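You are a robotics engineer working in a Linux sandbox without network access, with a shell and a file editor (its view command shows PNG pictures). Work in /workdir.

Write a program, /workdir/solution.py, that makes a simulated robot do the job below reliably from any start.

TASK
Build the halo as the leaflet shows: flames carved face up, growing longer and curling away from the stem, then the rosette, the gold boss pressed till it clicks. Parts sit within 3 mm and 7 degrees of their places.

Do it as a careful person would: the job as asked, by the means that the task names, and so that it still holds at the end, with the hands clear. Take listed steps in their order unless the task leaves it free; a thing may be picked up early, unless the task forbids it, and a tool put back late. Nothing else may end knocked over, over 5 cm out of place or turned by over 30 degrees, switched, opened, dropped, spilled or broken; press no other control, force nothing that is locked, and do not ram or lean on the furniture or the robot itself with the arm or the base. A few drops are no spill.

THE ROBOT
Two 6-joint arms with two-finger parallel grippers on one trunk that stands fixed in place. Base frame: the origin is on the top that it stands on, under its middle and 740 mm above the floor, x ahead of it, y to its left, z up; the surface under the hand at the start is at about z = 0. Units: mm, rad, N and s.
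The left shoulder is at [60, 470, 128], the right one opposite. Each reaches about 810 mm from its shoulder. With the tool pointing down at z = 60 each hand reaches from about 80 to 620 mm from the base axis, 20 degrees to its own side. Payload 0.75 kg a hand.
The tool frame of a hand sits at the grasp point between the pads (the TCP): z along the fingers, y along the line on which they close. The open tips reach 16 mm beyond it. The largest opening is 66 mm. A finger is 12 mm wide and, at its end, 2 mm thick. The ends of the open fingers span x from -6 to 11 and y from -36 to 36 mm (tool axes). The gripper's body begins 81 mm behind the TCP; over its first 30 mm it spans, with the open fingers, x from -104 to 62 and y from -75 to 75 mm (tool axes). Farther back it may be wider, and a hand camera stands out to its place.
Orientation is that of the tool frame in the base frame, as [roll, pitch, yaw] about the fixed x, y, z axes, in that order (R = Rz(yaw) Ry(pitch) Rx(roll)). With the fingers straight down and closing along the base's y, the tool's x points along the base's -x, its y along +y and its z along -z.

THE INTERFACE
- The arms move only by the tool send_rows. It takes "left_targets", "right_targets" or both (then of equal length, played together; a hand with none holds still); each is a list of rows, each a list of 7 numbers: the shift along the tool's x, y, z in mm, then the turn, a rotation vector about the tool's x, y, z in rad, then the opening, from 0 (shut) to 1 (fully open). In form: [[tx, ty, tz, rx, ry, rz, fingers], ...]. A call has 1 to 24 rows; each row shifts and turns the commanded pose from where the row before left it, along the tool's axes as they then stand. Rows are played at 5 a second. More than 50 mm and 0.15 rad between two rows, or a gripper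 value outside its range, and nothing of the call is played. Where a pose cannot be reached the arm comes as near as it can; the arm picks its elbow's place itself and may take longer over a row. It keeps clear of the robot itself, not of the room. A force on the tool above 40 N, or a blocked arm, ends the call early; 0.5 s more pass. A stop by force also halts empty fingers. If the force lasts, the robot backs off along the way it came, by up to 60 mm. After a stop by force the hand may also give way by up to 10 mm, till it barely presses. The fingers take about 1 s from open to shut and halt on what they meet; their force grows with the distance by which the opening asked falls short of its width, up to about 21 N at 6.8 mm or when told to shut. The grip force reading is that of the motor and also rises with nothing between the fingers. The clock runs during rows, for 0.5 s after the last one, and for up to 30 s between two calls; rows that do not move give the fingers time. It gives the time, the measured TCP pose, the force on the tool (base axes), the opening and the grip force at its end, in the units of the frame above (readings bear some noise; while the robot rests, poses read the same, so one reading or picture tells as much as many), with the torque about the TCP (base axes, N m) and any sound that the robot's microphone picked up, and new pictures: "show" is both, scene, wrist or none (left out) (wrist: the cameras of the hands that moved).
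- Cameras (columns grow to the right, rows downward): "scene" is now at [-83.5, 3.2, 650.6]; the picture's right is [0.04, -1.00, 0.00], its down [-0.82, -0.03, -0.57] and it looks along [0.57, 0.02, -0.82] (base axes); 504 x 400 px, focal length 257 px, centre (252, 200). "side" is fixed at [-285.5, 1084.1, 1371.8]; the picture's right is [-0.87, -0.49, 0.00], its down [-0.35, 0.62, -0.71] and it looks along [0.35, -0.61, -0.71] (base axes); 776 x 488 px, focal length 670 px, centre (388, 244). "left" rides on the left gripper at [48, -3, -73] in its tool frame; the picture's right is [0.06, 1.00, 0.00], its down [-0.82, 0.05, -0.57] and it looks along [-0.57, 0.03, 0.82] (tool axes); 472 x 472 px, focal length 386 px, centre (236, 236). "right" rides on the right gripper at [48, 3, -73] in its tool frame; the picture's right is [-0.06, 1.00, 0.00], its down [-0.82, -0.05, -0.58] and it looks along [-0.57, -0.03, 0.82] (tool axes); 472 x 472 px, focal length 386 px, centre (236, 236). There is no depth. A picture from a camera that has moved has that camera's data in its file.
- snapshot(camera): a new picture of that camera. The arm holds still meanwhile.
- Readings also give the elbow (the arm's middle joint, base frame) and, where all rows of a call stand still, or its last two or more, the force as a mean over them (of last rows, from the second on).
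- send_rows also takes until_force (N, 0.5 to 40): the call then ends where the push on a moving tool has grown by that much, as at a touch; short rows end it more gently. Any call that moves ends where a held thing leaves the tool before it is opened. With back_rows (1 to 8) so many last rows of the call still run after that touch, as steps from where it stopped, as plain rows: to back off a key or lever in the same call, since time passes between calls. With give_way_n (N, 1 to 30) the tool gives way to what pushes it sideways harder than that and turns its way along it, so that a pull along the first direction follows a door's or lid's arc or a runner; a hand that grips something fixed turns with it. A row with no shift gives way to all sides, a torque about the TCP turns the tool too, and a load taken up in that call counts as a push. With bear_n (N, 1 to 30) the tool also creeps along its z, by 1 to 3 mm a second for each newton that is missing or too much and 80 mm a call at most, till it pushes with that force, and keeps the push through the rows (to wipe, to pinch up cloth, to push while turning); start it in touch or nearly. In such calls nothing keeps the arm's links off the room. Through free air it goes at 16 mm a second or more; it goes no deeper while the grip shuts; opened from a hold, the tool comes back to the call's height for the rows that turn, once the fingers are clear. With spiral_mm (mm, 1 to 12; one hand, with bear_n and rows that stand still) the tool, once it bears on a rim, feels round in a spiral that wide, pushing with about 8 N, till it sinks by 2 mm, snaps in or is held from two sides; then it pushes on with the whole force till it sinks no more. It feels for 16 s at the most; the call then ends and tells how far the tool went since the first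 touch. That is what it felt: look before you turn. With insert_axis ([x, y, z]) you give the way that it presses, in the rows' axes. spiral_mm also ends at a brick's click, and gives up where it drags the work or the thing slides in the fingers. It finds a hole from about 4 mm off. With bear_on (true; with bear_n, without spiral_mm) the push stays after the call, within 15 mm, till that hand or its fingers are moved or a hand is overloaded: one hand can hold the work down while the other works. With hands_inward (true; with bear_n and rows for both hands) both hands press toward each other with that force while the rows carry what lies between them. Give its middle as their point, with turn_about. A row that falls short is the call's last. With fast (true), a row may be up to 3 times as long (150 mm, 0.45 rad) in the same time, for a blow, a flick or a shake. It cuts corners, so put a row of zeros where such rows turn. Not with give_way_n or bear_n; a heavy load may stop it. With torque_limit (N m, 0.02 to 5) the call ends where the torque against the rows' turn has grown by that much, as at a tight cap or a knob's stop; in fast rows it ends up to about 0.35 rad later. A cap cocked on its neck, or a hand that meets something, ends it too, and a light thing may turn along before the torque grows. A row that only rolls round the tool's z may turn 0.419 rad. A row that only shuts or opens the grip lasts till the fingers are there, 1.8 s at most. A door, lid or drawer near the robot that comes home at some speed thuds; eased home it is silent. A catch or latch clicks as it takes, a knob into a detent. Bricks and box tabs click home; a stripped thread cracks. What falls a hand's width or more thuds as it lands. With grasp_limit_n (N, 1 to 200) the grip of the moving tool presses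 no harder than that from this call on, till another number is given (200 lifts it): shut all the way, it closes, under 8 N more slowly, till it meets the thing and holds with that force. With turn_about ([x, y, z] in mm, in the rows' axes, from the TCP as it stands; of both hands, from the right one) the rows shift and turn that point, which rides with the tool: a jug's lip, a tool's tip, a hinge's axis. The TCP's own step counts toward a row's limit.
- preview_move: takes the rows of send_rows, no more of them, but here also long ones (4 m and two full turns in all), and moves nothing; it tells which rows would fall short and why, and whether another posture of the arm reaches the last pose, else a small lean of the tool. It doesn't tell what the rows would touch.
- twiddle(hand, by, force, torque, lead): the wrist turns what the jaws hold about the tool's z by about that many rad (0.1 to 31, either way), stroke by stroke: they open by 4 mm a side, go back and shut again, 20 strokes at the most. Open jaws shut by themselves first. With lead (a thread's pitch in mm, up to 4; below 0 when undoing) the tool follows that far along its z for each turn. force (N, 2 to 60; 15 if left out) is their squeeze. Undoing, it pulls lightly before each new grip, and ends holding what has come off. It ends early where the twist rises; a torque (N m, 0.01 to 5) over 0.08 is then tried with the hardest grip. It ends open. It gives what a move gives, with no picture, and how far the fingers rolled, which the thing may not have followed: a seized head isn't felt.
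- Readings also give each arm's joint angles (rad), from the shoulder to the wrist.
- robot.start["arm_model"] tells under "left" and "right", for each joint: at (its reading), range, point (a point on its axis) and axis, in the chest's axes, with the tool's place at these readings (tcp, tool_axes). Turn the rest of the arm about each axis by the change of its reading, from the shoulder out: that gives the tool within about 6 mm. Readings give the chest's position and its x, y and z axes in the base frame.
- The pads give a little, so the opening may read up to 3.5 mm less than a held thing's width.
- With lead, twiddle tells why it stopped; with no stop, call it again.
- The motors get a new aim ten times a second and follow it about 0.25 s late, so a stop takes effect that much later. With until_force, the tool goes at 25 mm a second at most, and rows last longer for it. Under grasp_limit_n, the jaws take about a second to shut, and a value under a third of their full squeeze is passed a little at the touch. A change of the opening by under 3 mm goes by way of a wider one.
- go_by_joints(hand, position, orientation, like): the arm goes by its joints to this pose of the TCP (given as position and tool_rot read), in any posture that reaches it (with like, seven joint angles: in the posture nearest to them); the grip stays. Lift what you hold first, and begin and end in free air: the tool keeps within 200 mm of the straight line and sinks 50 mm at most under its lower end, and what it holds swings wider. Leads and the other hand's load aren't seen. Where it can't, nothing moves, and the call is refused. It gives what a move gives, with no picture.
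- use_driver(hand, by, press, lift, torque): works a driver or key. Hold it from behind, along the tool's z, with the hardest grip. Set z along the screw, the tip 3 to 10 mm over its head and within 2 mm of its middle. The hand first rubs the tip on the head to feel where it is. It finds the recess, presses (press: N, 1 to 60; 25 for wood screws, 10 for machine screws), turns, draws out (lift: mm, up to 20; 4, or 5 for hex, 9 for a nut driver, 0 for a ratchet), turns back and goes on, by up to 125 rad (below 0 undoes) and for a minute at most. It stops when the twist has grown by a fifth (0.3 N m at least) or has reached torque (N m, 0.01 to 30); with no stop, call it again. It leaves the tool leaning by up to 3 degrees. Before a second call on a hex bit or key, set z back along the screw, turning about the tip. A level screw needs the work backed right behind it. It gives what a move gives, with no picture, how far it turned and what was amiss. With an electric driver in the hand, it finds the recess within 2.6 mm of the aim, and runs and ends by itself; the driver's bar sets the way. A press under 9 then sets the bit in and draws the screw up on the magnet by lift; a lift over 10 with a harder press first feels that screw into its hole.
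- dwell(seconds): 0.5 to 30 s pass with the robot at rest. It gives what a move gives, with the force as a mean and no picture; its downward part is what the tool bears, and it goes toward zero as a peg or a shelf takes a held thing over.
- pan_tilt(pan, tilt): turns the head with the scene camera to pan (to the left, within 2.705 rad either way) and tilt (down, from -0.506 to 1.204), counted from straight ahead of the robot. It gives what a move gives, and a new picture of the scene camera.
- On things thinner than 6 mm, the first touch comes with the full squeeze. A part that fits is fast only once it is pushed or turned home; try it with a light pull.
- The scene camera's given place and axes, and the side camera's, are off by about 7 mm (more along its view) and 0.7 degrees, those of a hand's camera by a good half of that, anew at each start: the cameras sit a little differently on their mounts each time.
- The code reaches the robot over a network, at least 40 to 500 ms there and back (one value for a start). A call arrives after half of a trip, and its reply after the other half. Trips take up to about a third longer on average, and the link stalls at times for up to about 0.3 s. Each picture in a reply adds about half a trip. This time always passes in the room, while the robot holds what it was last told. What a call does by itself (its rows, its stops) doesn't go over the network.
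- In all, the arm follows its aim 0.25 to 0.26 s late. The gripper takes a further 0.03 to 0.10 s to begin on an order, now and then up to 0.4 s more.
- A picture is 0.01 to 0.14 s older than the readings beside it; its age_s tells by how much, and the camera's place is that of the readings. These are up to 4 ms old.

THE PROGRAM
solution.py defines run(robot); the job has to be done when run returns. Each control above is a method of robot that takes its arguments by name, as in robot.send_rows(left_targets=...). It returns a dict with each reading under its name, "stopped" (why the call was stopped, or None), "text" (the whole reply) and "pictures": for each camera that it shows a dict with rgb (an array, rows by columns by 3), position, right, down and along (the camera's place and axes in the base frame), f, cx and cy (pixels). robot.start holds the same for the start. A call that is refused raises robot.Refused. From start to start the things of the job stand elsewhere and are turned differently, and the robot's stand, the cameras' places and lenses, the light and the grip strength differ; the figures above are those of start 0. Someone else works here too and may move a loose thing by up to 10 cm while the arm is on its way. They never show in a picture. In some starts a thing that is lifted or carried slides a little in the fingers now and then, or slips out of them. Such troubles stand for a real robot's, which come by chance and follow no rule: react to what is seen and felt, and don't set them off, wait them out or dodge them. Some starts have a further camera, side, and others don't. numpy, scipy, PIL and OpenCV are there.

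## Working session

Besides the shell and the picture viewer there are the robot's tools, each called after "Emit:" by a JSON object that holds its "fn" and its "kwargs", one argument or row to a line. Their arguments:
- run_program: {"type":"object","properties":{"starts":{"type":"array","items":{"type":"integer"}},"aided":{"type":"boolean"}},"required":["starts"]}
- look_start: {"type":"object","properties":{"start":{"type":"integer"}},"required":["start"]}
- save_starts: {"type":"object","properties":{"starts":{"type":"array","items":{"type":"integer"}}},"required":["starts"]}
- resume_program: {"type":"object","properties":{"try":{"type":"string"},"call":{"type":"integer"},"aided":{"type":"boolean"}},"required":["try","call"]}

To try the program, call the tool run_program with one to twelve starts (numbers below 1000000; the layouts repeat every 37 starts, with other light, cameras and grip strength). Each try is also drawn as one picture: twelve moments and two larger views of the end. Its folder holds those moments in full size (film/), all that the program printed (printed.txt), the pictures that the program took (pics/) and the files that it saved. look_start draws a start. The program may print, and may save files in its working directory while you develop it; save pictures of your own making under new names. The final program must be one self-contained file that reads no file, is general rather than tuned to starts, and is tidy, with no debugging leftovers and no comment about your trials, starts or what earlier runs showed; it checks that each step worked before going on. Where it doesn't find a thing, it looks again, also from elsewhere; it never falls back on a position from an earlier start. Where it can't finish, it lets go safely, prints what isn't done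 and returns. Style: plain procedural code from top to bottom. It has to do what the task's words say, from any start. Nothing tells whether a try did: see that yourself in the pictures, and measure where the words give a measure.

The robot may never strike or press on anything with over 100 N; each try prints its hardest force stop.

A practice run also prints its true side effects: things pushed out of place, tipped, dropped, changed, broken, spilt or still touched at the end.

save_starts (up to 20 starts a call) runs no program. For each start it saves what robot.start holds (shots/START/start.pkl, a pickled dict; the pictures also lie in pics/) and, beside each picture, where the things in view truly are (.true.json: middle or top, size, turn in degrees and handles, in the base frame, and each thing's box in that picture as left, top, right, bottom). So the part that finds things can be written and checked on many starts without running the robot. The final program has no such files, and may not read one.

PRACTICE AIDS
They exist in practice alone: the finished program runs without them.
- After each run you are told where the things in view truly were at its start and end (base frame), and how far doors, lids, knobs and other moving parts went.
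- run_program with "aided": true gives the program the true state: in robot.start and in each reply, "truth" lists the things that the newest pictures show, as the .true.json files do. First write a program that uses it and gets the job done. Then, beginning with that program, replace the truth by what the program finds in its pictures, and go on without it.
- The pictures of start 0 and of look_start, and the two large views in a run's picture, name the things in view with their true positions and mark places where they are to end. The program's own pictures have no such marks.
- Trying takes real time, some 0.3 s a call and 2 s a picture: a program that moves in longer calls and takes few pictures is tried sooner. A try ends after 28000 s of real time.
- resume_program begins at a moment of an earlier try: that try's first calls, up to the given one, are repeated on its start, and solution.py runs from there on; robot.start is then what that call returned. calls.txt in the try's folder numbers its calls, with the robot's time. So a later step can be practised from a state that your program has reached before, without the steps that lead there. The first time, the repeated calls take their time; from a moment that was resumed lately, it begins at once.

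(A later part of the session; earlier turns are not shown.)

```bash
cd /workdir && cat p/c_see.py
```

```text
# ---------------------------------------------------------------- pictures

def tones(colours):
    """How red and how yellow colours are, whatever their brightness."""
    red, green, blue = np.moveaxis(colours, -1, 0)
    return (red - green) / (red + green + 12), (green - blue) / (green + blue + 12)


def warmth(view, colours):
    """How far colours are from the table's towards wood or gold."""
    red, yellow = tones(colours)
    return np.maximum(red - view['table'][0], yellow - view['table'][1])


def view_of(picture, pose):
    image = picture['rgb'].astype(np.float32)
    smooth = cv2.GaussianBlur(image, (0, 0), 0.9)
    red, yellow = tones(smooth)
    greenest = red < np.percentile(red, 20)
    view = dict(image=image, smooth=smooth, pose=pose, lens=(picture['f'], picture['cx'] - 0.5, picture['cy'] - 0.5),
                table=(np.median(red[greenest]), np.median(yellow[greenest])), hidden=np.zeros(red.shape, np.uint8))
    view['warmth'] = warmth(view, smooth)
    return view


def hand_view(hand):
    """The picture that the hand's camera has of this moment, with what the fingers hide."""
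    if hand not in ROOM['reply'].get('pictures', {}):
        send(hand, [], look=True)
    view = view_of(ROOM['reply']['pictures'][hand], tool(hand) @ mount(hand))
    inner = opening(hand) / 2
    fingers = [[np.array([[8.5 + 0.19 * s, side * inner, 16 - s], [8.5 + 0.19 * s, side * outer, 16 - s],
                          [-1.5 - 0.37 * s, side * outer, 16 - s], [-1.5 - 0.37 * s, side * inner, 16 - s]])
                for s, outer in ((0, inner + 2), (70, inner + 41))] for side in (1, -1)]
    view.update(hand=hand, q=ARM[hand]['q'], hidden=cover(view, dict(solids=fingers), tool(hand), 15))
    return view


def project(lens, points):
    return points[..., :2] / np.maximum(points[..., 2:], 5) * lens[0] + lens[1:]


def on_table(view, pixel, height=7):
    ray = view['pose'][:3, :3] @ np.r_[(np.asarray(pixel) - view['lens'][1:]) / view['lens'][0], 1]
    return view['pose'][:3, 3] + ray * (height - view['pose'][2, 3]) / min(ray[2], -0.01)


def paint(shape, lens, model, seen):
    """The silhouette of a model whose pose in the camera's frame is seen."""
    mask = np.zeros(shape, np.uint8)
    for solid in model['solids']:
        low, top = [np.round(project(lens, apply(seen, ring)).clip(-9000, 9000) * 16).astype(np.int32)
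                    for ring in solid]
        cv2.fillPoly(mask, [low], 1, shift=4)
        cv2.fillPoly(mask, [top], 1, shift=4)
        for side in np.stack([low, np.roll(low, -1, 0), np.roll(top, -1, 0), top], 1):
            cv2.fillConvexPoly(mask, side, 1, shift=4)
    return mask


def cover(view, model, pose, grown=11):
    """The pixels that a model at a pose takes up, with a margin."""
    mask = paint(view['warmth'].shape, view['lens'], model, inv(view['pose']) @ pose)
    return cv2.dilate(mask, np.ones((grown, grown)))


def sample(mask, pixels, outside):
    columns, rows = np.round(pixels).astype(int).T
    inside = (columns >= 0) & (rows >= 0) & (columns < mask.shape[1]) & (rows < mask.shape[0])
    return np.where(inside, mask[rows.clip(0, mask.shape[0] - 1), columns.clip(0, mask.shape[1] - 1)], outside)


def contour(view, model, seen, hidden):
    """The model's points that lie on its visible outline, with their pixels and outward normals."""
    f, cx, cy = view['lens']
    points = apply(seen, model['points'])
    pixels = project(view['lens'], points)
    along = project(view['lens'], points + 0.1 * model['ways'] @ seen[:3, :3].T) - pixels
    length = norm(along, axis=1)
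    normals = np.c_[along[:, 1], -along[:, 0]] / (length[:, None] + 1e-12)
    mask = paint(np.multiply(hidden.shape, 2), (2 * f, 2 * cx + 0.5, 2 * cy + 0.5), model, seen)
    ahead, behind = [sample(mask, 2 * (pixels + side * normals) + 0.5, 1) for side in (1, -1)]
    normals[ahead > behind] *= -1
    keep = ((ahead != behind) & (sample(mask, 2 * (pixels + 3 * normals) + 0.5, 1) == 0)
            & (sample(mask, 2 * (pixels - 2.5 * normals) + 0.5, 0) == 1) & (length * points[:, 2] > 0.03 * f)
            & (points[:, 2] > 5) & (sample(hidden, pixels, 1) == 0)
            & (pixels > 4).all(1) & (pixels < np.array(hidden.shape[::-1]) - 5).all(1))
    return model['points'][keep], pixels[keep], normals[keep]


def find_edges(view, pixels, normals, reach):
    """For each pixel, how far along its normal the part gives way to the table, and how sure that is."""
    steps = np.arange(-reach - 3, reach + 3.01, 0.5)
    lines = pixels[:, None] + steps[None, :, None] * normals[:, None]
    across = np.c_[-normals[:, 1], normals[:, 0]][:, None]
    profile = np.mean([cv2.remap(view['image'], (lines + k * across).astype(np.float32), None, cv2.INTER_LINEAR,
                                 borderMode=cv2.BORDER_REPLICATE) for k in (-1, 0, 1)], 0)
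    n = len(steps) - 12
    inner, outer = [sum(profile[:, k:k + n] for k in ks) / 3 for ks in ((0, 1, 2), (10, 11, 12))]
    warm_in, warm_out = warmth(view, inner), warmth(view, outer)
    score = (norm(profile[:, 7:n + 7] - profile[:, 5:n + 5], axis=2) * np.exp(-0.8 * (steps[6:n + 6] / reach) ** 2)
             * (warm_in > 0.14) * (warm_in - warm_out > 0.09) * np.interp(warm_out, (0.08, 0.16, 0.25), (1, 0.2, 0)))
    rows, best = np.arange(len(pixels)), score.argmax(1)
    inner, outer = inner[rows, best], outer[rows, best]
    blend = np.einsum('nkc,nc->nk', profile[rows[:, None], best[:, None] + np.arange(13)], outer - inner)
    rise = np.diff(blend, axis=1).clip(0)[:, 2:10] ** 2
    middle = rise @ (np.arange(8) - 3.5) / 2 / (rise.sum(1) + 1e-9)
    glare = 0.34 * (outer - inner).sum(1) / ((outer + inner).sum(1) + 1e-6) - 0.05
    return steps[best + 6] + middle + glare, (score[rows, best] > 0) * (norm(outer - inner, axis=1) / 30).clip(0, 1)


def fit(view, model, pose, spread, reaches, hidden=0, start=None):
    """Fits a model's outline to the picture. spread tells how far it may be from the pose, in its own axes.

    Gives its pose, the information on it, and the number and the share of outline points that agree.
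    """
    expected, prior = inv(view['pose']) @ pose, np.diag(1 / np.array(spread, float) ** 2)
    seen = expected if start is None else inv(view['pose']) @ start
    for reach in reaches:
        points, pixels, normals = contour(view, model, seen, view['hidden'] | hidden)
        if len(points) < 12:
            return dict(pose=pose, count=0, share=0)
        offsets, sure = find_edges(view, pixels, normals, reach)
        edges = pixels + offsets[:, None] * normals
        for k in range(4):
            p = apply(seen, points)
            misses = ((edges - project(view['lens'], p)) * normals).sum(1)
            slope = np.c_[normals, -(normals * p[:, :2]).sum(1) / p[:, 2]] * view['lens'][0] / p[:, 2:] @ seen[:3, :3]
            slope = np.c_[slope, np.cross(points, slope)]
            weights = 4 * sure / (1 + (misses / (max(reach / 4, 0.4) / (1 + k / 2) + 0.15)) ** 2) ** 2
            information = slope.T @ (slope * weights[:, None])
            pull = slope.T @ (weights * misses) - prior @ twist(inv(expected) @ seen)
            change = np.linalg.solve(information + prior, pull)
            seen = seen @ frame(change[:3], turn(change[3:]))
    agree = (sure > 0) & (abs(misses) < max(1, 0.45 * view['lens'][0] / p[:, 2].mean()))
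    dbg_fit(view, edges - misses[:, None] * normals, agree) #dbg
    return dict(pose=view['pose'] @ seen, seen=seen, information=information, count=agree.sum(), share=agree.mean())


def good(found, share=0.65):
    return found['count'] >= 20 and found['share'] >= share


def slide(view, model, pose, reach, angles, scales=(1,), hidden=0):
    """Slides a model's silhouette over the picture, by up to reach pixels, and gives the pose that suits best."""
    signs = ((view['warmth'] - 0.15) / 0.05).clip(-1, 1).astype(np.float32)
    signs[cv2.dilate(view['hidden'] | hidden, np.ones((9, 9))) > 0] = 0
    signs = cv2.copyMakeBorder(signs, reach, reach, reach, reach, cv2.BORDER_CONSTANT, value=0)
    seen, centre, band, trials = inv(view['pose']) @ pose, model['centre'], np.ones((15, 15)), []
    for angle in angles:
        for scale in scales:
            trial = frame(apply(seen, centre) * (scale - 1)) @ seen @ frame(centre) @ rz(angle) @ frame(-centre)
            mask = paint(view['warmth'].shape, view['lens'], model, trial)
            pattern = (mask - cv2.erode(mask, band)).astype(np.float32) - (cv2.dilate(mask, band) - mask)
            _, score, _, place = cv2.minMaxLoc(cv2.matchTemplate(signs, pattern, cv2.TM_CCORR))
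            moved = (np.array(place) - reach) / view['lens'][0] * apply(trial, centre)[2]
            trials.append((score / (abs(pattern).sum() + 1), view['pose'] @ shift(*moved, 0) @ trial))
    return max(trials, key=lambda trial: trial[0])[1]


def blobs(view, threshold):
    """The patches of wood or gold: mask, place on the table, area in square mm, and whether each is seen whole."""
    mask = cv2.morphologyEx((view['warmth'] > threshold).astype(np.uint8), cv2.MORPH_CLOSE, np.ones((3, 3)))
    count, labels, stats, centres = cv2.connectedComponentsWithStats(mask)
    cut = view['hidden'] > 0
    cut[[0, -1]] = cut[:, [0, -1]] = True
    found = []
    for k in np.flatnonzero(stats[1:, 4] >= 12) + 1:
        place, right, below = [on_table(view, centres[k] + step) for step in ((0, 0), (1, 0), (0, 1))]
        area = stats[k, 4] * norm(np.cross(right - place, below - place))
        if (180 < area < 24000 and -30 < place[0] < np.interp(place[1], *ROOM['foot']) + 10
                and ROOM['right wall'] < place[1] < 520):
            patch = labels == k
            found.append(dict(mask=patch, box=stats[k, :4], place=place, area=area, whole=cut[patch].mean() < 0.004))
    return found


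def likeness(view, blob, names):
    """For each of these parts, how well its silhouette can overlap a blob, and at what pose; the best first."""
    f, cx, cy = view['lens']
    x, y, width, height = blob['box']
    side = int(1.5 * max(width, height)) + 2
    left, top, zoom = x + (width - side) / 2, y + (height - side) / 2, 96 / side
    target = cv2.warpAffine(blob['mask'].astype(np.float32), np.array([[zoom, 0, -left * zoom], [0, zoom, -top * zoom]]),
                            (96, 96)) > 0.5
    lens, results = (f * zoom, (cx - left) * zoom, (cy - top) * zoom), []
    for name in names:
        part, trials = PART[name], []
        if 0.75 < blob['area'] / part['area'] < 2.4:
            for angle in np.arange(0, 2 * np.pi / part['turns'] - 0.01, np.pi / 24):
                pose = frame(blob['place']) @ rz(angle) @ frame(-part['centre'])
                mask = paint(target.shape, lens, part, inv(view['pose']) @ pose) > 0
                trials.append(((mask & target).sum() / (mask | target).sum(), name, pose))
            results.append(max(trials, key=lambda trial: trial[0]))
    return sorted(results, key=lambda result: -result[0])


def identify(view, blob):
    """The part that a blob in a hand camera's picture shows, with its pose, or None."""
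    results = []
    for overlap, name, pose in likeness(view, blob, PART)[:3]:
        found = fit(view, PART[name], pose, (6, 6, 4, 0.02, 0.02, 0.2), (6, 4, 3, 2, 2))
        mask = cover(view, PART[name], found['pose'], 1) > 0
        overlap = (mask & blob['mask']).sum() / (mask | blob['mask']).sum()
        dbg_note('   like', name, round(overlap, 2), round(found['share'], 2), found['count'], found['pose'][:3, 3]) #dbg
        if overlap + found['share'] > 1.62 and good(found, 0.7) and abs(found['pose'][2, 3]) < 0.05 * view['pose'][2, 3]:
            results.append((overlap + found['share'], name, found['pose']))
    return max(results, key=lambda result: result[0])[1:] if results else None


def map_table(view):
    """Finds where the table ends in the head camera's picture: at the walls and at the feet of the leaflets."""
    xs, ys = np.arange(0, 800, 3.), np.arange(-720, 600, 3.)
    grid = np.stack(np.meshgrid(xs, ys, [0.], indexing='ij'), -1)[:, :, 0]
    pixels = project(view['lens'], apply(inv(view['pose']), grid)).astype(np.float32)
    red, yellow = tones(cv2.remap(view['smooth'], pixels, None, cv2.INTER_LINEAR))
    green = (yellow - red > 0.5 * (view['table'][1] - view['table'][0])).astype(np.uint8)
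    _, labels, stats, _ = cv2.connectedComponentsWithStats(cv2.morphologyEx(green, cv2.MORPH_OPEN, np.ones((5, 5))))
    table = labels == 1 + stats[1:, 4].argmax()
    far = cv2.morphologyEx((table * xs[:, None]).max(0)[None], cv2.MORPH_CLOSE, np.ones((1, 39)))[0]
    ROOM['right wall'] = np.median(ys[table[(xs > 300) & (xs < 600)].argmax(1)])
    ROOM['back wall'] = np.percentile(far, 90)
    facing = (abs(np.roll(far, 4) - np.roll(far, -4)) < 14) & (far > 380)
    foot = cv2.erode(np.where(facing, far, ROOM['back wall'])[None], np.ones((1, 13)))[0]
    ROOM['foot'] = (ys, foot)
```

```bash
cd /workdir && sed -n 1,330p p/d_job.py
```

```text
# ---------------------------------------------------------------- finding the parts

CALIBRATION_SPREAD = np.r_[0.03, 0.02, 0.02, 0.06, 0.03, 0.03, 3, 3, 4, 0.007, 0.007, 0.007]
DISC_VIEWS = ((260, 0, 0.3), (200, 1, -0.15), (200, 2.4, 0.3), (180, -0.7, 0.2), (200, -2.4, 0))


def middle(name):
    return apply(ROOM['at'][name], PART[name]['centre'])


def loose():
    """The parts that are known to lie loose on the table."""
    return [name for name in ROOM['at'] if name != DISC and name not in ROOM['fitted']]


def nearest_hands(point):
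    return sorted(SIDE, key=lambda hand: norm((SHOULDER[hand] - point)[:2]))


def look_at(hand, point, distance, yaw=0., tilt=0.3):
    """A picture of a point by the hand's camera, from as near to this viewpoint as the arm gets; or None."""
    sighted = ARM[hand]['mount'][:3, 3] + distance * np.array([-0.47, 0, 0.88])
    for share in (1, 0.75, 0.5, 0):
        for lean in (0, 0.2, -0.2, 0.4, -0.4, 0.6):
            axes = rz(azimuth(hand, point)) @ ry(-lean) @ rz(yaw * share) @ DOWN @ ry(tilt)
            pose = frame(point) @ axes @ frame(-sighted)
            if (pose @ TIP)[2, 3] > TRAVEL_HEIGHT and reaches(hand, pose, 4):
                if ARM[hand]['hold'] is None:
                    ARM[hand]['grip'] = FULL_OPENING
                travel(hand, pose, look=True, still=3)
                return hand_view(hand)
    return None


def head_view():
    for hand in SIDE:
        if not ARM[hand]['parked']:
            park(hand)
    picture = ROOM['robot'].pan_tilt(pan=0., tilt=1.1)['pictures']['scene']
    dbg_other('head') #dbg
    view = view_of(picture, ROOM['head error'] @ camera_pose(picture))
    map_table(view)
    return view


def calibrate():
    """Finds the joint offsets and camera mounts of both arms that explain all their sightings of the disc."""
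    first = {'left': 0, 'right': 12}

    def misfit(x):
        terms = [x[:24] / np.tile(CALIBRATION_SPREAD, 2)]
        for hand, q, seen, weight, spot in ROOM['sightings']:
            c, disc = x[first[hand]:][:12], flat(*x[24 + 3 * spot:][:3])
            error = weight @ twist(inv(forward(hand, q + c[:6]) @ mount(hand, c) @ seen) @ disc)
            terms.append(error / (1 + error @ error / 16) ** 0.25)
        return np.concatenate(terms)

    start = np.concatenate([ARM['left']['calibration'], ARM['right']['calibration'], *ROOM['spots']])
    scale = np.r_[CALIBRATION_SPREAD, CALIBRATION_SPREAD, [3, 3, 0.03] * len(ROOM['spots'])]
    x = least_squares(misfit, start, x_scale=scale, max_nfev=12).x
    for hand in SIDE:
        ARM[hand]['calibration'] = x[first[hand]:][:12]
    ROOM['spots'] = list(x[24:].reshape(-1, 3))
    ROOM['at'][DISC] = flat(*ROOM['spots'][-1])
    dbg_note('   cal', misfit(x)[24:].std().round(2), x[:24] / np.tile([.01745] * 6 + [1] * 3 + [.01745] * 3, 2), x[-3:] * [1, 1, 57.3]) #dbg


def study_disc(viewpoints):
    """Looks at the bare disc from these viewpoints with both hands, and calibrates the arms on it."""
    disc, sure = ROOM['at'][DISC], 0
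    ROOM['spots'].append(np.r_[disc[:2, 3], heading(disc)])
    for hand in nearest_hands(disc[:3, 3]):
        for viewpoint in viewpoints:
            view = look_at(hand, middle(DISC), *viewpoint)
            if view is None:
                continue
            earlier = sum(sighting[0] == hand for sighting in ROOM['sightings'])
            rough = slide(view, PART[DISC], ROOM['at'][DISC], 60 if earlier else 110,
                          np.arange(-0.2, 0.21, 0.05), (0.93, 1, 1.07))
            found = fit(view, PART[DISC], rough, (30, 30, 30, 0.1, 0.1, 0.1), (14, 10, 6, 4, 3, 2, 2))
            error = twist(inv(ROOM['at'][DISC]) @ found['pose'])
            dbg_note('   disc', found['count'], round(found['share'], 2), show6(error)) #dbg
            if not good(found) or found['count'] < 120 or (sure > 1 and earlier > 2 and norm(error[:2]) > 20):
                continue
            covariance = 4 * inv(found['information']) + np.diag(np.repeat([0.25, 0.0015], 3) ** 2)
            weight = np.linalg.cholesky(inv(covariance)).T
            ROOM['sightings'].append((hand, view['q'], found['seen'], weight, len(ROOM['spots']) - 1))
            calibrate()
            sure += 1
    return sure >= len(viewpoints)


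def find_disc():
    """Finds the bare disc with the head camera, then measures it with the hands' cameras."""
    for _ in range(3):
        view = head_view()
        matches = [match for threshold in (0.17, 0.13, 0.22) for blob in blobs(view, threshold)
                   for match in likeness(view, blob, [DISC])]
        overlap, _, rough = max(matches, key=lambda match: match[0], default=(0, DISC, None))
        if overlap > 0.65:
            ROOM['at'][DISC] = rough
            if study_disc(DISC_VIEWS):
                ROOM['head error'] = frame(ROOM['at'][DISC][:3, 3] - rough[:3, 3]) @ ROOM['head error']
                return True
    return False


def explained(place):
    """Whether a patch seen at this place is a known part."""
    return any(norm((middle(name) - place)[:2]) < (45 if name == DISC else 17) for name in ROOM['at'])


def inspect(place):
    """Looks down on a place and notes every loose part that is in full view."""
    for hand in nearest_hands(place):
        view = look_at(hand, place, 260)
        if view is None:
            continue
        told = []
        for threshold in (0.17, 0.26):
            for blob in blobs(view, threshold):
                if blob['whole'] and not explained(blob['place']) and norm((blob['place'] - place)[:2]) < 220:
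                    name, pose = identify(view, blob) or (None, None)
                    if name and name not in told + ROOM['fitted'] and not (name == DISC and ROOM['fitted']):
                        ROOM['at'][name] = level(pose)
                        told.append(name)
                        dbg_note('   found', name, show6(twist(pose))) #dbg
        return


def survey(wanted):
    """Brings the places of the parts up to date. Sweeps the table if one of those wanted is still missing."""
    view = head_view()
    patches = [blob for blob in blobs(view, 0.17) if blob['area'] < 5000 or not ROOM['fitted']]
    for blob in sorted(patches, key=lambda blob: blob['place'][1]):
        place, missing = blob['place'], any(name not in ROOM['at'] for name in wanted)
        known_stray = any(norm(place - stray) < 15 for stray, _ in ROOM['strays'])
        if not explained(place) and (missing or not known_stray) and blob['area'] < 5000:
            inspect(place)
    ROOM['strays'] = [(blob['place'], np.sqrt(blob['area'] / 3)) for blob in patches if not explained(blob['place'])]
    for y in (-400, -240, -80, 80, 240, 400):
        for x in (150, 320, 490):
            if any(name not in ROOM['at'] for name in wanted):
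                inspect(np.array([x, y, 7.]))
    return all(name in ROOM['at'] for name in wanted)


def others_in(view, name):
    """The pixels taken up by all known parts but this one."""
    mask = np.zeros_like(view['hidden'])
    for other, pose in ROOM['at'].items():
        if other != name and norm((middle(other) - view['pose'][:3, 3])[:2]) < 280:
            mask |= cover(view, PART[other], pose, 13)
    return mask


def sight(hand, name):
    """Measures a loose part from close by, near where it is thought to lie. Gives its pose, or None."""
    view, part, pose = hand_view(hand), PART[name], ROOM['at'][name]
    rough = slide(view, part, pose, 60, np.arange(-0.15, 0.16, 0.05))
    found = fit(view, part, pose, (15, 15, 1.5, 0.01, 0.01, 0.2), (10, 8, 5, 3, 2, 2), start=rough)
    dbg_note('   sight', name, found['count'], round(found['share'], 2), show6(twist(inv(pose) @ found['pose']))) #dbg
    return found['pose'] if good(found) else None


# ---------------------------------------------------------------- planning

LEANS = [(0, 0)] + [(pitch * i, roll * j) for pitch, roll in ((0.2, 0), (0, 0.14), (0.4, 0), (0.2, 0.14), (0.4, 0.14),
                                                              (0.6, 0), (0.6, 0.14))
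                    for i in ((1, -1) if pitch else (1,)) for j in ((1, -1) if roll else (1,))]


def footprint(name, pose):
    return apply(pose, PART[name]['footprint'])[:, :2]


def distance(points, name):
    return cdist(points, footprint(name, ROOM['at'][name])).min()


def open_width(name):
    return min(PART[name]['width'] + 17, FULL_OPENING)


def grasps(name, lean=(0, 0)):
    """The tool's poses in the part's frame for taking it. A flame's first one has the camera over its tenon."""
    part, (pitch, roll) = PART[name], lean
    count = 2 if name in FLAMES else 8 if name == ROSETTE else 12
    rise = 5 * abs(pitch) + open_width(name) / 2 * abs(roll)
    return [lifted(frame(part['grip']), rise) @ rz((2 * k + (name == ROSETTE)) * np.pi / count) @ DOWN
            @ ry(pitch) @ rx(roll) @ inv(TIP) for k in range(count)]


def can_take(hand, name, pose, grasp, spare=2):
    """Whether the hand gets to a part that lies at this pose, with room for its open fingers."""
    if not reaches(hand, pose @ grasp, spare):
        return False
    half = open_width(name) / 2
    fingers = apply(pose @ grasp, [(x, side * (half + y), z) for side in (1, -1)
                                   for x, y, z in ((-2, 2, 16), (9, 2, 16), (-6, 8, 2), (11, 8, 2))])[:, :2]
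    return name == DISC or all(distance(fingers, other) > 3 + spare for other in ROOM['at'] if other != name)


def strain(hand, pose):
    """A measure of how awkward a pose of the tool is for the arm."""
    q = joints_for(hand, pose)
    return max(0, 1.3 - q[2]) + 0.1 * abs(q[5])


def place_of(name, disc, turns=0):
    return disc @ PART[name]['place'] @ rz(2 * np.pi * turns / PART[name]['turns'])


def plan_fitting(name, pose, disc):
    """The hand and the upright grasp that take a part from this pose straight to its place, or None."""
    plans = []
    for hand in SIDE:
        for grasp in grasps(name)[:1 if name in FLAMES else None]:
            if can_take(hand, name, pose, grasp):
                goal = place_of(name, disc) @ grasp
                if name not in FLAMES or reaches(hand, goal):
                    cost = strain(hand, pose @ grasp) + (2 * strain(hand, goal) if name in FLAMES else 0)
                    plans.append((cost, hand, grasp))
    return min(plans, key=lambda plan: plan[0])[1:] if plans else None


def plan_move(name, spots):
    """The hand, the plainest grasp and the first of these spots for moving a part, or None."""
    pose = ROOM['at'][name]
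    for lean in LEANS:
        takes = [(hand, grasp) for hand in SIDE for grasp in grasps(name, lean) if can_take(hand, name, pose, grasp)]
        takes.sort(key=lambda take: strain(take[0], pose @ take[1]))
        for spot in spots if takes else ():
            for hand, grasp in takes:
                if can_take(hand, name, spot, grasp, 4):
                    return hand, grasp, spot
    return None


def in_the_way(name, disc):
    """The loose parts that lie where this part, or the disc, has to go."""
    points = footprint(name, place_of(name, disc))
    return [other for other in loose() if other != name and distance(points, other) < 20]


def workable(disc, spare):
    """Whether both hands can reach every slot of a disc at this pose."""
    return (all(reaches(hand, place_of(name, disc) @ grasps(name)[0], spare) for name in FLAMES for hand in SIDE)
            and all(clear(apply(place_of(name, disc), PART[name]['footprint']), 8) for name in [DISC] + FLAMES))


def choose_site():
    """The workable pose for the disc at which the fewest parts have to be moved out of the way."""
    sites = [flat(x, 0, angle) for x in (200, 210, 220) for angle in np.arange(0, 2 * np.pi, np.pi / 60)]
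    for spare in (6, 4, 2):
        costs = []
        for site in sites:
            if workable(site, spare):
                moved = {other for name in [DISC] + FLAMES for other in in_the_way(name, site)
                         if name == DISC or ORDER.index(other) > ORDER.index(name)}
                costs.append((len(moved) + site[0, 3] / 100, site))
        if costs:
            return min(costs, key=lambda cost: cost[0])[1]
    return None


def free_spots(name, near):
    """Free poses on the table, clear of the halo's site, from which a part can go straight to its place."""
    part, site = PART[name], ROOM['site']
    size = norm(part['footprint'] - part['centre'], axis=1).max()
    places = [np.array([x, y]) for x in range(130, 480, 20) for y in range(-390, 391, 20)]
    places = [p for p in places if norm(p - site[:2, 3]) > 165 + size and clear(circle(size + 20, 0) + [*p, 0])
              and all(distance([p], other) > size + 22 for other in ROOM['at'] if other != name)
              and all(norm(p - stray[:2]) > size + radius + 35 for stray, radius in ROOM['strays'])]
    spots = []
    for p in sorted(places, key=lambda p: norm(p - near[:2]) + 2 * abs(norm(abs(p) - [60, 470]) - 360)):
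        hand = nearest_hands(np.r_[p, 0])[0]
        for angle in (0, 0.7, -0.7, 1.4, -1.4, 2.1, -2.1):
            spot = flat(*p, azimuth(hand, p) + angle) @ shift(*-part['centre'][:2], 0)
            if can_take(hand, name, spot, grasps(name)[0], 6):
                spots.append(spot)
        if len(spots) > 120:
            break
    return spots


# ---------------------------------------------------------------- handling

def holds(hand, name):
    return ARM[hand]['hold'] is not None and -6 < opening(hand) - PART[name]['width'] < 7


def check_hold(hand, name):
    """Measures how the part sits in the fingers. It must have table behind most of its outline."""
    if not holds(hand, name):
        return False
    view, part = hand_view(hand), PART[name]
    expected, hidden = tool(hand) @ ARM[hand]['hold'], others_in(view, name)
    spread = (3, 3, 2, 0.05, 0.07, 0.08) if name in FLAMES else (3, 2, 1, 0.03, 0.06, 0.06)
    found = fit(view, part, expected, spread, (16, 12, 8, 5, 3, 2, 2), hidden)
    if not good(found, 0.8):
        rough = slide(view, part, expected, 50, np.arange(-0.2, 0.21, 0.05), hidden=hidden)
        again = fit(view, part, rough, 2 * np.array(spread), (20, 16, 12, 8, 5, 3, 2, 2), hidden)
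        found = max(found, again, key=lambda result: result['count'])
    dbg_note('   hold', found['count'], round(found['share'], 2), show6(twist(inv(expected) @ found['pose'])), 'vs grasp', show6(twist(ARM[hand]['grasp'] @ inv(tool(hand)) @ found['pose']))) #dbg
    if good(found, 0.55):
        ARM[hand]['hold'] = inv(tool(hand)) @ found['pose']
    return good(found, 0.55)


def let_go(hand, name, room=8, look=False):
    """Opens the fingers by so much more than the part's width and lifts them straight off it."""
    arm = ARM[hand]
    set_grip(hand, min(max(opening(hand) + 2, PART[name]['width']) + room, FULL_OPENING))
    arm['hold'] = None
    above = joints_for(hand, lifted(tool(hand), 18))
    path = line(hand, arm['q'], above, 4) + line(hand, above, joints_for(hand, lifted(tool(hand), 45)), 14)
    drive(hand, path, look=look)


def pick(hand, name, grasp):
    """Takes a part and lifts it. Tells whether it is in the fingers and was measured there."""
    arm = ARM[hand]
    say('pick', name, hand, show6(twist(grasp @ DOWN))) #dbg
    arm['grip'] = open_width(name)
    travel(hand, lifted(ROOM['at'][name] @ grasp, 30), look=True, still=3)
    for _ in range(3):
        pose = sight(hand, name)
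        if pose is None:
            del ROOM['at'][name]
```

```bash
cd /workdir && sed -n 330,620p p/d_job.py; cat p/dbg.py build.py e5.py
```

```text
            del ROOM['at'][name]
            return False
        ROOM['at'][name] = level(pose)
        pose = lifted(level(pose), pose[2, 3])
        if not can_take(hand, name, pose, grasp, -1):
            return False
        error = gap(tool(hand), pose @ grasp)
        if norm(error[:2]) < 6 and norm(error[3:]) < 0.1:
            break
        move(hand, lifted(pose @ grasp, 30), look=True, still=3)
    arrived = move(hand, pose @ grasp, 6)
    if not arrived or norm(gap(tool(hand) @ TIP, pose @ grasp @ TIP)[:3]) > 5:
        move(hand, lifted(tool(hand), 45))
        del ROOM['at'][name]
        return False
    set_grip(hand, 0)
    arm.update(hold=inv(tool(hand)) @ pose, grasp=grasp)
    ROOM['left'] = ROOM['at'].pop(name)
    if holds(hand, name):
        move(hand, lifted(pose @ grasp, 35), 10, look=True)
        if check_hold(hand, name):
            return True
        if holds(hand, name):
            move(hand, lifted(pose @ grasp, 1), 6)
    let_go(hand, name)
    return False


def put(hand, name, spot):
    """Lays the held part down at a spot. Tells whether it got there."""
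    arm = ARM[hand]
    say('put', name, hand, show6(twist(spot))) #dbg
    travel(hand, raised(spot @ arm['grasp']), look=True)
    check_hold(hand, name)
    if not holds(hand, name):
        arm['hold'] = None
        return False
    held = spot @ arm['grasp'] @ arm['hold']
    lowest = apply(held, PART[name]['footprint'])[:, 2].min()
    pose = lifted(spot @ inv(level(held)) @ spot @ arm['grasp'], -max(lowest, -8))
    if not reaches(hand, pose):
        pose, spot = lifted(spot @ arm['grasp'], -max(lowest, -8)), level(held)
    move(hand, pose, 8)
    let_go(hand, name)
    ROOM['at'][name] = spot
    return True


def lay_aside(hand, name):
    """Lays the held part down on the nearest free spot."""
    spots = [spot for spot in free_spots(name, tool(hand)[:3, 3]) if can_take(hand, name, spot, ARM[hand]['grasp'])]
    return put(hand, name, (spots + [ROOM['left']])[0])


def set_aside(name):
    """Moves a part to a free spot from which it can be fitted later."""
    plan = plan_move(name, free_spots(name, middle(name)))
    if plan is None:
        return nudge(name)
    hand, grasp, spot = plan
    return pick(hand, name, grasp) and put(hand, name, spot)


def nudge(name):
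    say('NUDGE needed', name) #dbg
    return False


# ---------------------------------------------------------------- building

MOST_BIAS = np.array([4, 4, 5, 0.02, 0.02, 0.02])


def see_halo(hand, name, wide=False):
    """Measures the disc past the part that is being fitted, and updates the places of all that is on it."""
    view, disc, hold = hand_view(hand), ROOM['at'][DISC], ARM[hand]['hold']
    hidden = cover(view, PART[name], place_of(name, disc) if hold is None else tool(hand) @ hold, 13)
    if name in FLAMES:
        model, hidden = PART[DISC], hidden | others_in(view, DISC)
    else:
        model = halo_model(FLAMES)
    rough = slide(view, model, disc, 30, (-0.06, -0.03, 0, 0.03, 0.06), hidden=hidden) if wide else None
    found = max((fit(view, model, disc, (4, 4, 0.4, 0.003, 0.003, 0.05), (12, 8, 6, 4, 3, 2, 2), hidden, start)
                 for start in ([None, rough] if wide else [None])), key=lambda result: result['count'])
    dbg_note('   halo', found['count'], round(found['share'], 2), show6(twist(inv(disc) @ found['pose'])), show6(twist(found['pose']))) #dbg
    if good(found, 0.55):
        move_halo(level(found['pose']))
    return good(found, 0.55)


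def move_halo(disc):
    ROOM['at'].update({name: place_of(name, disc) for name in [DISC] + ROOM['fitted']})


def nose_of(hand, name):
    """The pose of the point of the held part that enters its slot or takes the peg."""
    return tool(hand) @ ARM[hand]['hold'] @ frame(PART[name]['nose'])


def measure(hand, name, wide=False):
    """Checks the part in the fingers and the halo under it. Only a flame shows its outline there."""
    return (check_hold(hand, name) if name in FLAMES else holds(hand, name)) and see_halo(hand, name, wide)


def feel_home(hand, name, turns):
    """Lets the held part down under a light load, stirring, for as long as it sinks. Gives its nose's height."""
    arm, part = ARM[hand], PART[name]
    entry, home, nose = part['entry'], part['place'][2, 3], frame(part['nose'])
    bias, height, stalls = np.zeros(6), entry + 4, 0
    for step in range(24):
        aloft, inside = step < 2, height < entry - 2.5
        goal = level(place_of(name, ROOM['at'][DISC], turns)) @ nose
        if name in FLAMES:
            goal = goal @ shift(0.4 if height > entry - 1 else -0.5, 0, 0)
        target = lifted(goal, entry + 3.5 if aloft else min(height, entry) - (4.5 if inside else 2.7))
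        aim = frame(target[:3, 3] + bias[:3], turn(bias[3:]) @ target[:3, :3]) @ inv(arm['hold'] @ nose)
        if not allowed(hand, joints_for(hand, aim), -4):
            break
        stir(hand, aim, 1.6, calm=8 * (step == 2), look=step > 0)
        if not holds(hand, name):
            return np.inf
        if step > 0:
            measure(hand, name)
        error = gap(target, nose_of(hand, name))
        gains = [0.5, 0.5, 0.5, 0.3, 0.3, 0.3] if aloft else [0.3 * (not inside)] * 2 + [0] * 4
        bias = (bias + error * gains).clip(-MOST_BIAS, MOST_BIAS)
        sunk, height = height - nose_of(hand, name)[2, 3], nose_of(hand, name)[2, 3]
        dbg_note('   off', step, show6(twist(inv(level(place_of(name, ROOM['at'][DISC], turns)) @ nose) @ nose_of(hand, name))), 'bias', show6(bias), 'grasp', show6(twist(arm['grasp'] @ arm['hold']))) #dbg
        stalls = 0 if aloft or sunk > 0.7 else stalls + 1
        if height < home + 1.5 or stalls > (1 if inside else 3):
            break
    return height


def insert(hand, name):
    """Brings the held part into its slot, or over the peg. Tells whether it is in far enough to be let go."""
    arm, part = ARM[hand], PART[name]
    turns = min(range(part['turns']), key=lambda k: strain(hand, place_of(name, ROOM['at'][DISC], k) @ arm['grasp']))
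    for _ in range(3):
        say('insert', name, hand) #dbg
        goal = level(place_of(name, ROOM['at'][DISC], turns))
        travel(hand, lifted(goal, 60 if name in FLAMES else 68) @ arm['grasp'], look=True, still=3)
        if not measure(hand, name, wide=True) or slant(arm['grasp'] @ arm['hold']) > 0.12:
            return False
        pose = level(place_of(name, ROOM['at'][DISC], turns)) @ inv(arm['hold'])
        if not reaches(hand, lifted(pose, part['place'][2, 3]), -3):
            return False
        move(hand, lifted(pose, part['entry'] + 8), 8, still=0)
        dbg_save(name + ' hover') #dbg
        height = feel_home(hand, name, turns)
        if not holds(hand, name) or height < part['entry'] - 4:
            return holds(hand, name)
        move(hand, lifted(tool(hand), 16), 3, still=0)
    return False


def straighten(hand):
    """Uses the flame just fitted as a handle to slide the halo back onto its site."""
    error = gap(ROOM['site'], ROOM['at'][DISC])
    if 4 < norm(error[:2]) + 150 * abs(error[5]) < 30:
        change = ROOM['site'] @ inv(ROOM['at'][DISC])
        if allowed(hand, joints_for(hand, change @ tool(hand)), -2):
            say('straighten', show6(error)) #dbg
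            stir(hand, change @ tool(hand), 0.5)
            move_halo(ROOM['site'])


def seating(hand, name):
    """How high a flame stands in its slot, as the hand's camera sees it; None if it is not seen there."""
    see_halo(hand, name, wide=True)
    view, place = hand_view(hand), place_of(name, ROOM['at'][DISC])
    found = fit(view, PART[name], place, (2, 2, 4, 0.06, 0.08, 0.06), (16, 12, 8, 5, 3, 2, 2), others_in(view, name))
    error = twist(inv(place) @ found['pose'])
    say('seated', name, found['count'], round(found['share'], 2), show6(error)) #dbg
    return error[2] if good(found, 0.55) and norm(error[:2]) < 4 and abs(error[5]) < 0.1 else None


def press(hand, name, pose, depth):
    """Presses with shut fingers from a pose of the tool, aiming this much lower, and comes up again."""
    ARM[hand]['grip'] = 0
    travel(hand, lifted(pose, 30), look=True, still=5)
    before = ROOM['at'][DISC]
    see_halo(hand, name)
    pose = ROOM['at'][DISC] @ inv(before) @ pose
    move(hand, lifted(pose, 8), 8, still=0)
    move(hand, lifted(pose, -depth), 2, still=4)
    say('pressed', name, show6(gap(tool(hand), pose))) #dbg
    move(hand, lifted(pose, 25), 4, still=0)


def seat_flame(hand, name):
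    """Lets go of a flame in its slot and presses its tenon flush if it stands proud. Tells whether it is home."""
    let_go(hand, name, 3.5, look=True)
    for depth in (8, 14, 20, None):
        height = seating(hand, name)
        if height is None or height < 1.3 or depth is None:
            return height is not None and height < 2.5
        press(hand, name, place_of(name, ROOM['at'][DISC]) @ shift(-7, 0, 16) @ DOWN @ inv(TIP), depth)
        ARM[hand]['grip'] = open_width(name)
        move(hand, lifted(place_of(name, ROOM['at'][DISC]) @ grasps(name)[0], 45), look=True, still=5)


def add(name):
    """Fits one part to the halo, clearing its way and trying again where a step fails."""
    for _ in range(10):
        if not survey([name]):
            return False
        blockers = in_the_way(name, ROOM['at'][DISC])
        plan = plan_fitting(name, ROOM['at'][name], ROOM['at'][DISC])
        if blockers or plan is None:
            set_aside((blockers + [name])[0])
            continue
        hand, grasp = plan
        if not pick(hand, name, grasp):
            continue
        if insert(hand, name):
            if name in FLAMES:
                if nose_of(hand, name)[2, 3] < 6:
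                    straighten(hand)
                if not seat_flame(hand, name):
                    return False
            else:
                let_go(hand, name, 5, look=True)
                see_halo(hand, name)
            ROOM['fitted'].append(name)
            move_halo(ROOM['at'][DISC])
            return True
        if holds(hand, name):
            lay_aside(hand, name)
        ARM[hand]['hold'] = None
    return False


def set_out_disc():
    """Brings the disc to where both hands reach all its slots, moving aside what lies there."""
    ROOM['site'] = choose_site()
    say('site', show6(twist(ROOM['site']))) #dbg
    for _ in range(16):
        if ROOM['site'] is None or not (DISC in ROOM['at'] or find_disc()) or not survey(PART):
            return False
        disc, site = ROOM['at'][DISC], ROOM['site']
        if norm(gap(disc, site)[:3]) < 15 and workable(disc, 1):
            ROOM['site'] = disc
            return True
        blockers = in_the_way(DISC, site)
        if blockers:
            set_aside(blockers[0])
            continue
        turned = [site @ rz(side * k * np.pi / 6) for k in range(1, 7) for side in (1, -1)]
        plan = plan_move(DISC, [site]) or plan_move(DISC, [spot for spot in turned if not in_the_way(DISC, spot)])
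        if plan is None:
            return False
        hand, grasp, spot = plan
        if pick(hand, DISC, grasp) and put(hand, DISC, spot) and not study_disc(DISC_VIEWS[1:]):
            del ROOM['at'][DISC]
    return False


def begin(robot):
    ROOM.update(robot=robot, reply=robot.start, at={}, fitted=[], strays=[], sightings=[], spots=[], heard='')
    ROOM['head error'] = np.eye(4)
    for hand in SIDE:
        pose = read_pose(robot.start, hand)
        q = inverse(hand, pose)
        ARM[hand] = dict(aim=q, q=q, grip=FULL_OPENING, hold=None, parked=False, calibration=np.zeros(12),
                         mount=inv(pose) @ camera_pose(robot.start['pictures'][hand]))
        ARM[hand]['aim known'] = False
    picture = robot.start['pictures']['scene']
    map_table(view_of(picture, camera_pose(picture)))


def build():
    if not (find_disc() and survey(PART) and set_out_disc()):
        return
    dbg_save('disc set') #dbg
    for name in ORDER:
        if not add(name):
            return
        dbg_save(name + ' done') #dbg


def run(robot):
    begin(robot)
    build()
    for hand in SIDE:
        park(hand)
    print('Fitted:', ROOM['fitted'])
import pickle, os, time
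np.set_printoptions(precision=1,suppress=True,linewidth=170)
DBG=dict(calls=0,log=[],view=None,marks=[],n=0,t0=time.time())
def dbg_note(*a):
    DBG.setdefault('file',open('log.txt','a'));print(*a,file=DBG['file'],flush=True)
def say(*a):
    dbg_note('##',DBG['calls'],*a)
def show6(e): return '[%.1f %.1f %.1f | %.1f %.1f %.1f]'%tuple(np.r_[e[:3],np.degrees(e[3:])])
def dbg_call(hand,r,complete):
    DBG['calls']+=1
    extra=[l for l in r['text'].split('\n') if not l.split(':')[0] in r and not l.startswith(('left','right','chest','head','time'))]
    dbg_note(DBG['calls'],hand[0],'t%.0f'%r['time'],(tool(hand)@TIP)[:3,3],'F',r[hand+'_wrist_force'],'op',r[hand+'_opening'],'P' if r.get('pictures') else '',r.get('sound') or '','' if complete else 'STOP '+str(r['stopped']),' '.join(extra)[:300])
def dbg_miss(hand,end,run=np.zeros(6)):
    A=ARM[hand];dbg_note('    miss',show6(gap(tool(hand)@TIP,tool_at(hand,end)@TIP)),'dq',1000*(A['q']-end),'lead',1000*(A['aim']-A['q']),'run',(1000*run).astype(int))
    open('slack.txt','a').write(' '.join(map(str,[SIDE[hand],int(A['hold'] is not None),*A['q'],*A['aim'],*end,*run]))+'\n')
def dbg_flush():
    v=DBG['view']
    if v is None or not DBG.get('draw',True): return
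    o=cv2.resize(v['image'].astype(np.uint8),None,fx=1.5,fy=1.5,interpolation=cv2.INTER_CUBIC)
    for P,A in DBG['marks']:
        for p,a in zip((P+.5)*1.5-.5,A): cv2.circle(o,(int(round(p[0])),int(round(p[1]))),1,(0,255,255) if a else (255,0,255),-1)
    cv2.imwrite('v%03d.jpg'%DBG['n'],o[...,::-1])
def dbg_fit(v,P,A):
    if v is not DBG['view']: DBG.update(view=v,marks=[],n=DBG['calls'])
    DBG['marks'].append((P,A));dbg_flush()
def dbg_save(tag=''):
    pickle.dump((ARM,{k:v for k,v in ROOM.items() if k not in('robot','reply')},DBG['calls']),open('state%03d.pkl'%DBG['calls'],'wb'));say('saved',tag)
def dbg_load(robot,f):
    a,r,DBG['calls']=pickle.load(open(f,'rb'));ARM.update(a);ROOM.update(r,robot=robot,reply=robot.start)
def dbg_other(t):
    DBG['calls']+=1;dbg_note(DBG['calls'],t)
import sys,re
fs=['a_base.py','b_arm.py','c_see.py','d_job.py']
s=''.join(open('/workdir/p/'+f).read() for f in fs)
if 'final' in sys.argv:
    s=''.join(l for l in s.splitlines(True) if '#dbg' not in l)
else:
    s+='\n'+open('/workdir/p/dbg.py').read()
    for a in sys.argv[1:]: s+='\n'+open(a).read()
compile(s,'solution.py','exec')
open('/workdir/solution.py','w').write(s)
def run(robot):
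    dbg_load(robot,'/workdir/runs/014_start24/state101.pkl')
    ROOM['heard']=''
    for hand in SIDE:
        ARM[hand]['aim known']=False;park(hand)
    for name in ORDER:
        if not add(name):
            return
        dbg_save(name + ' done')
```

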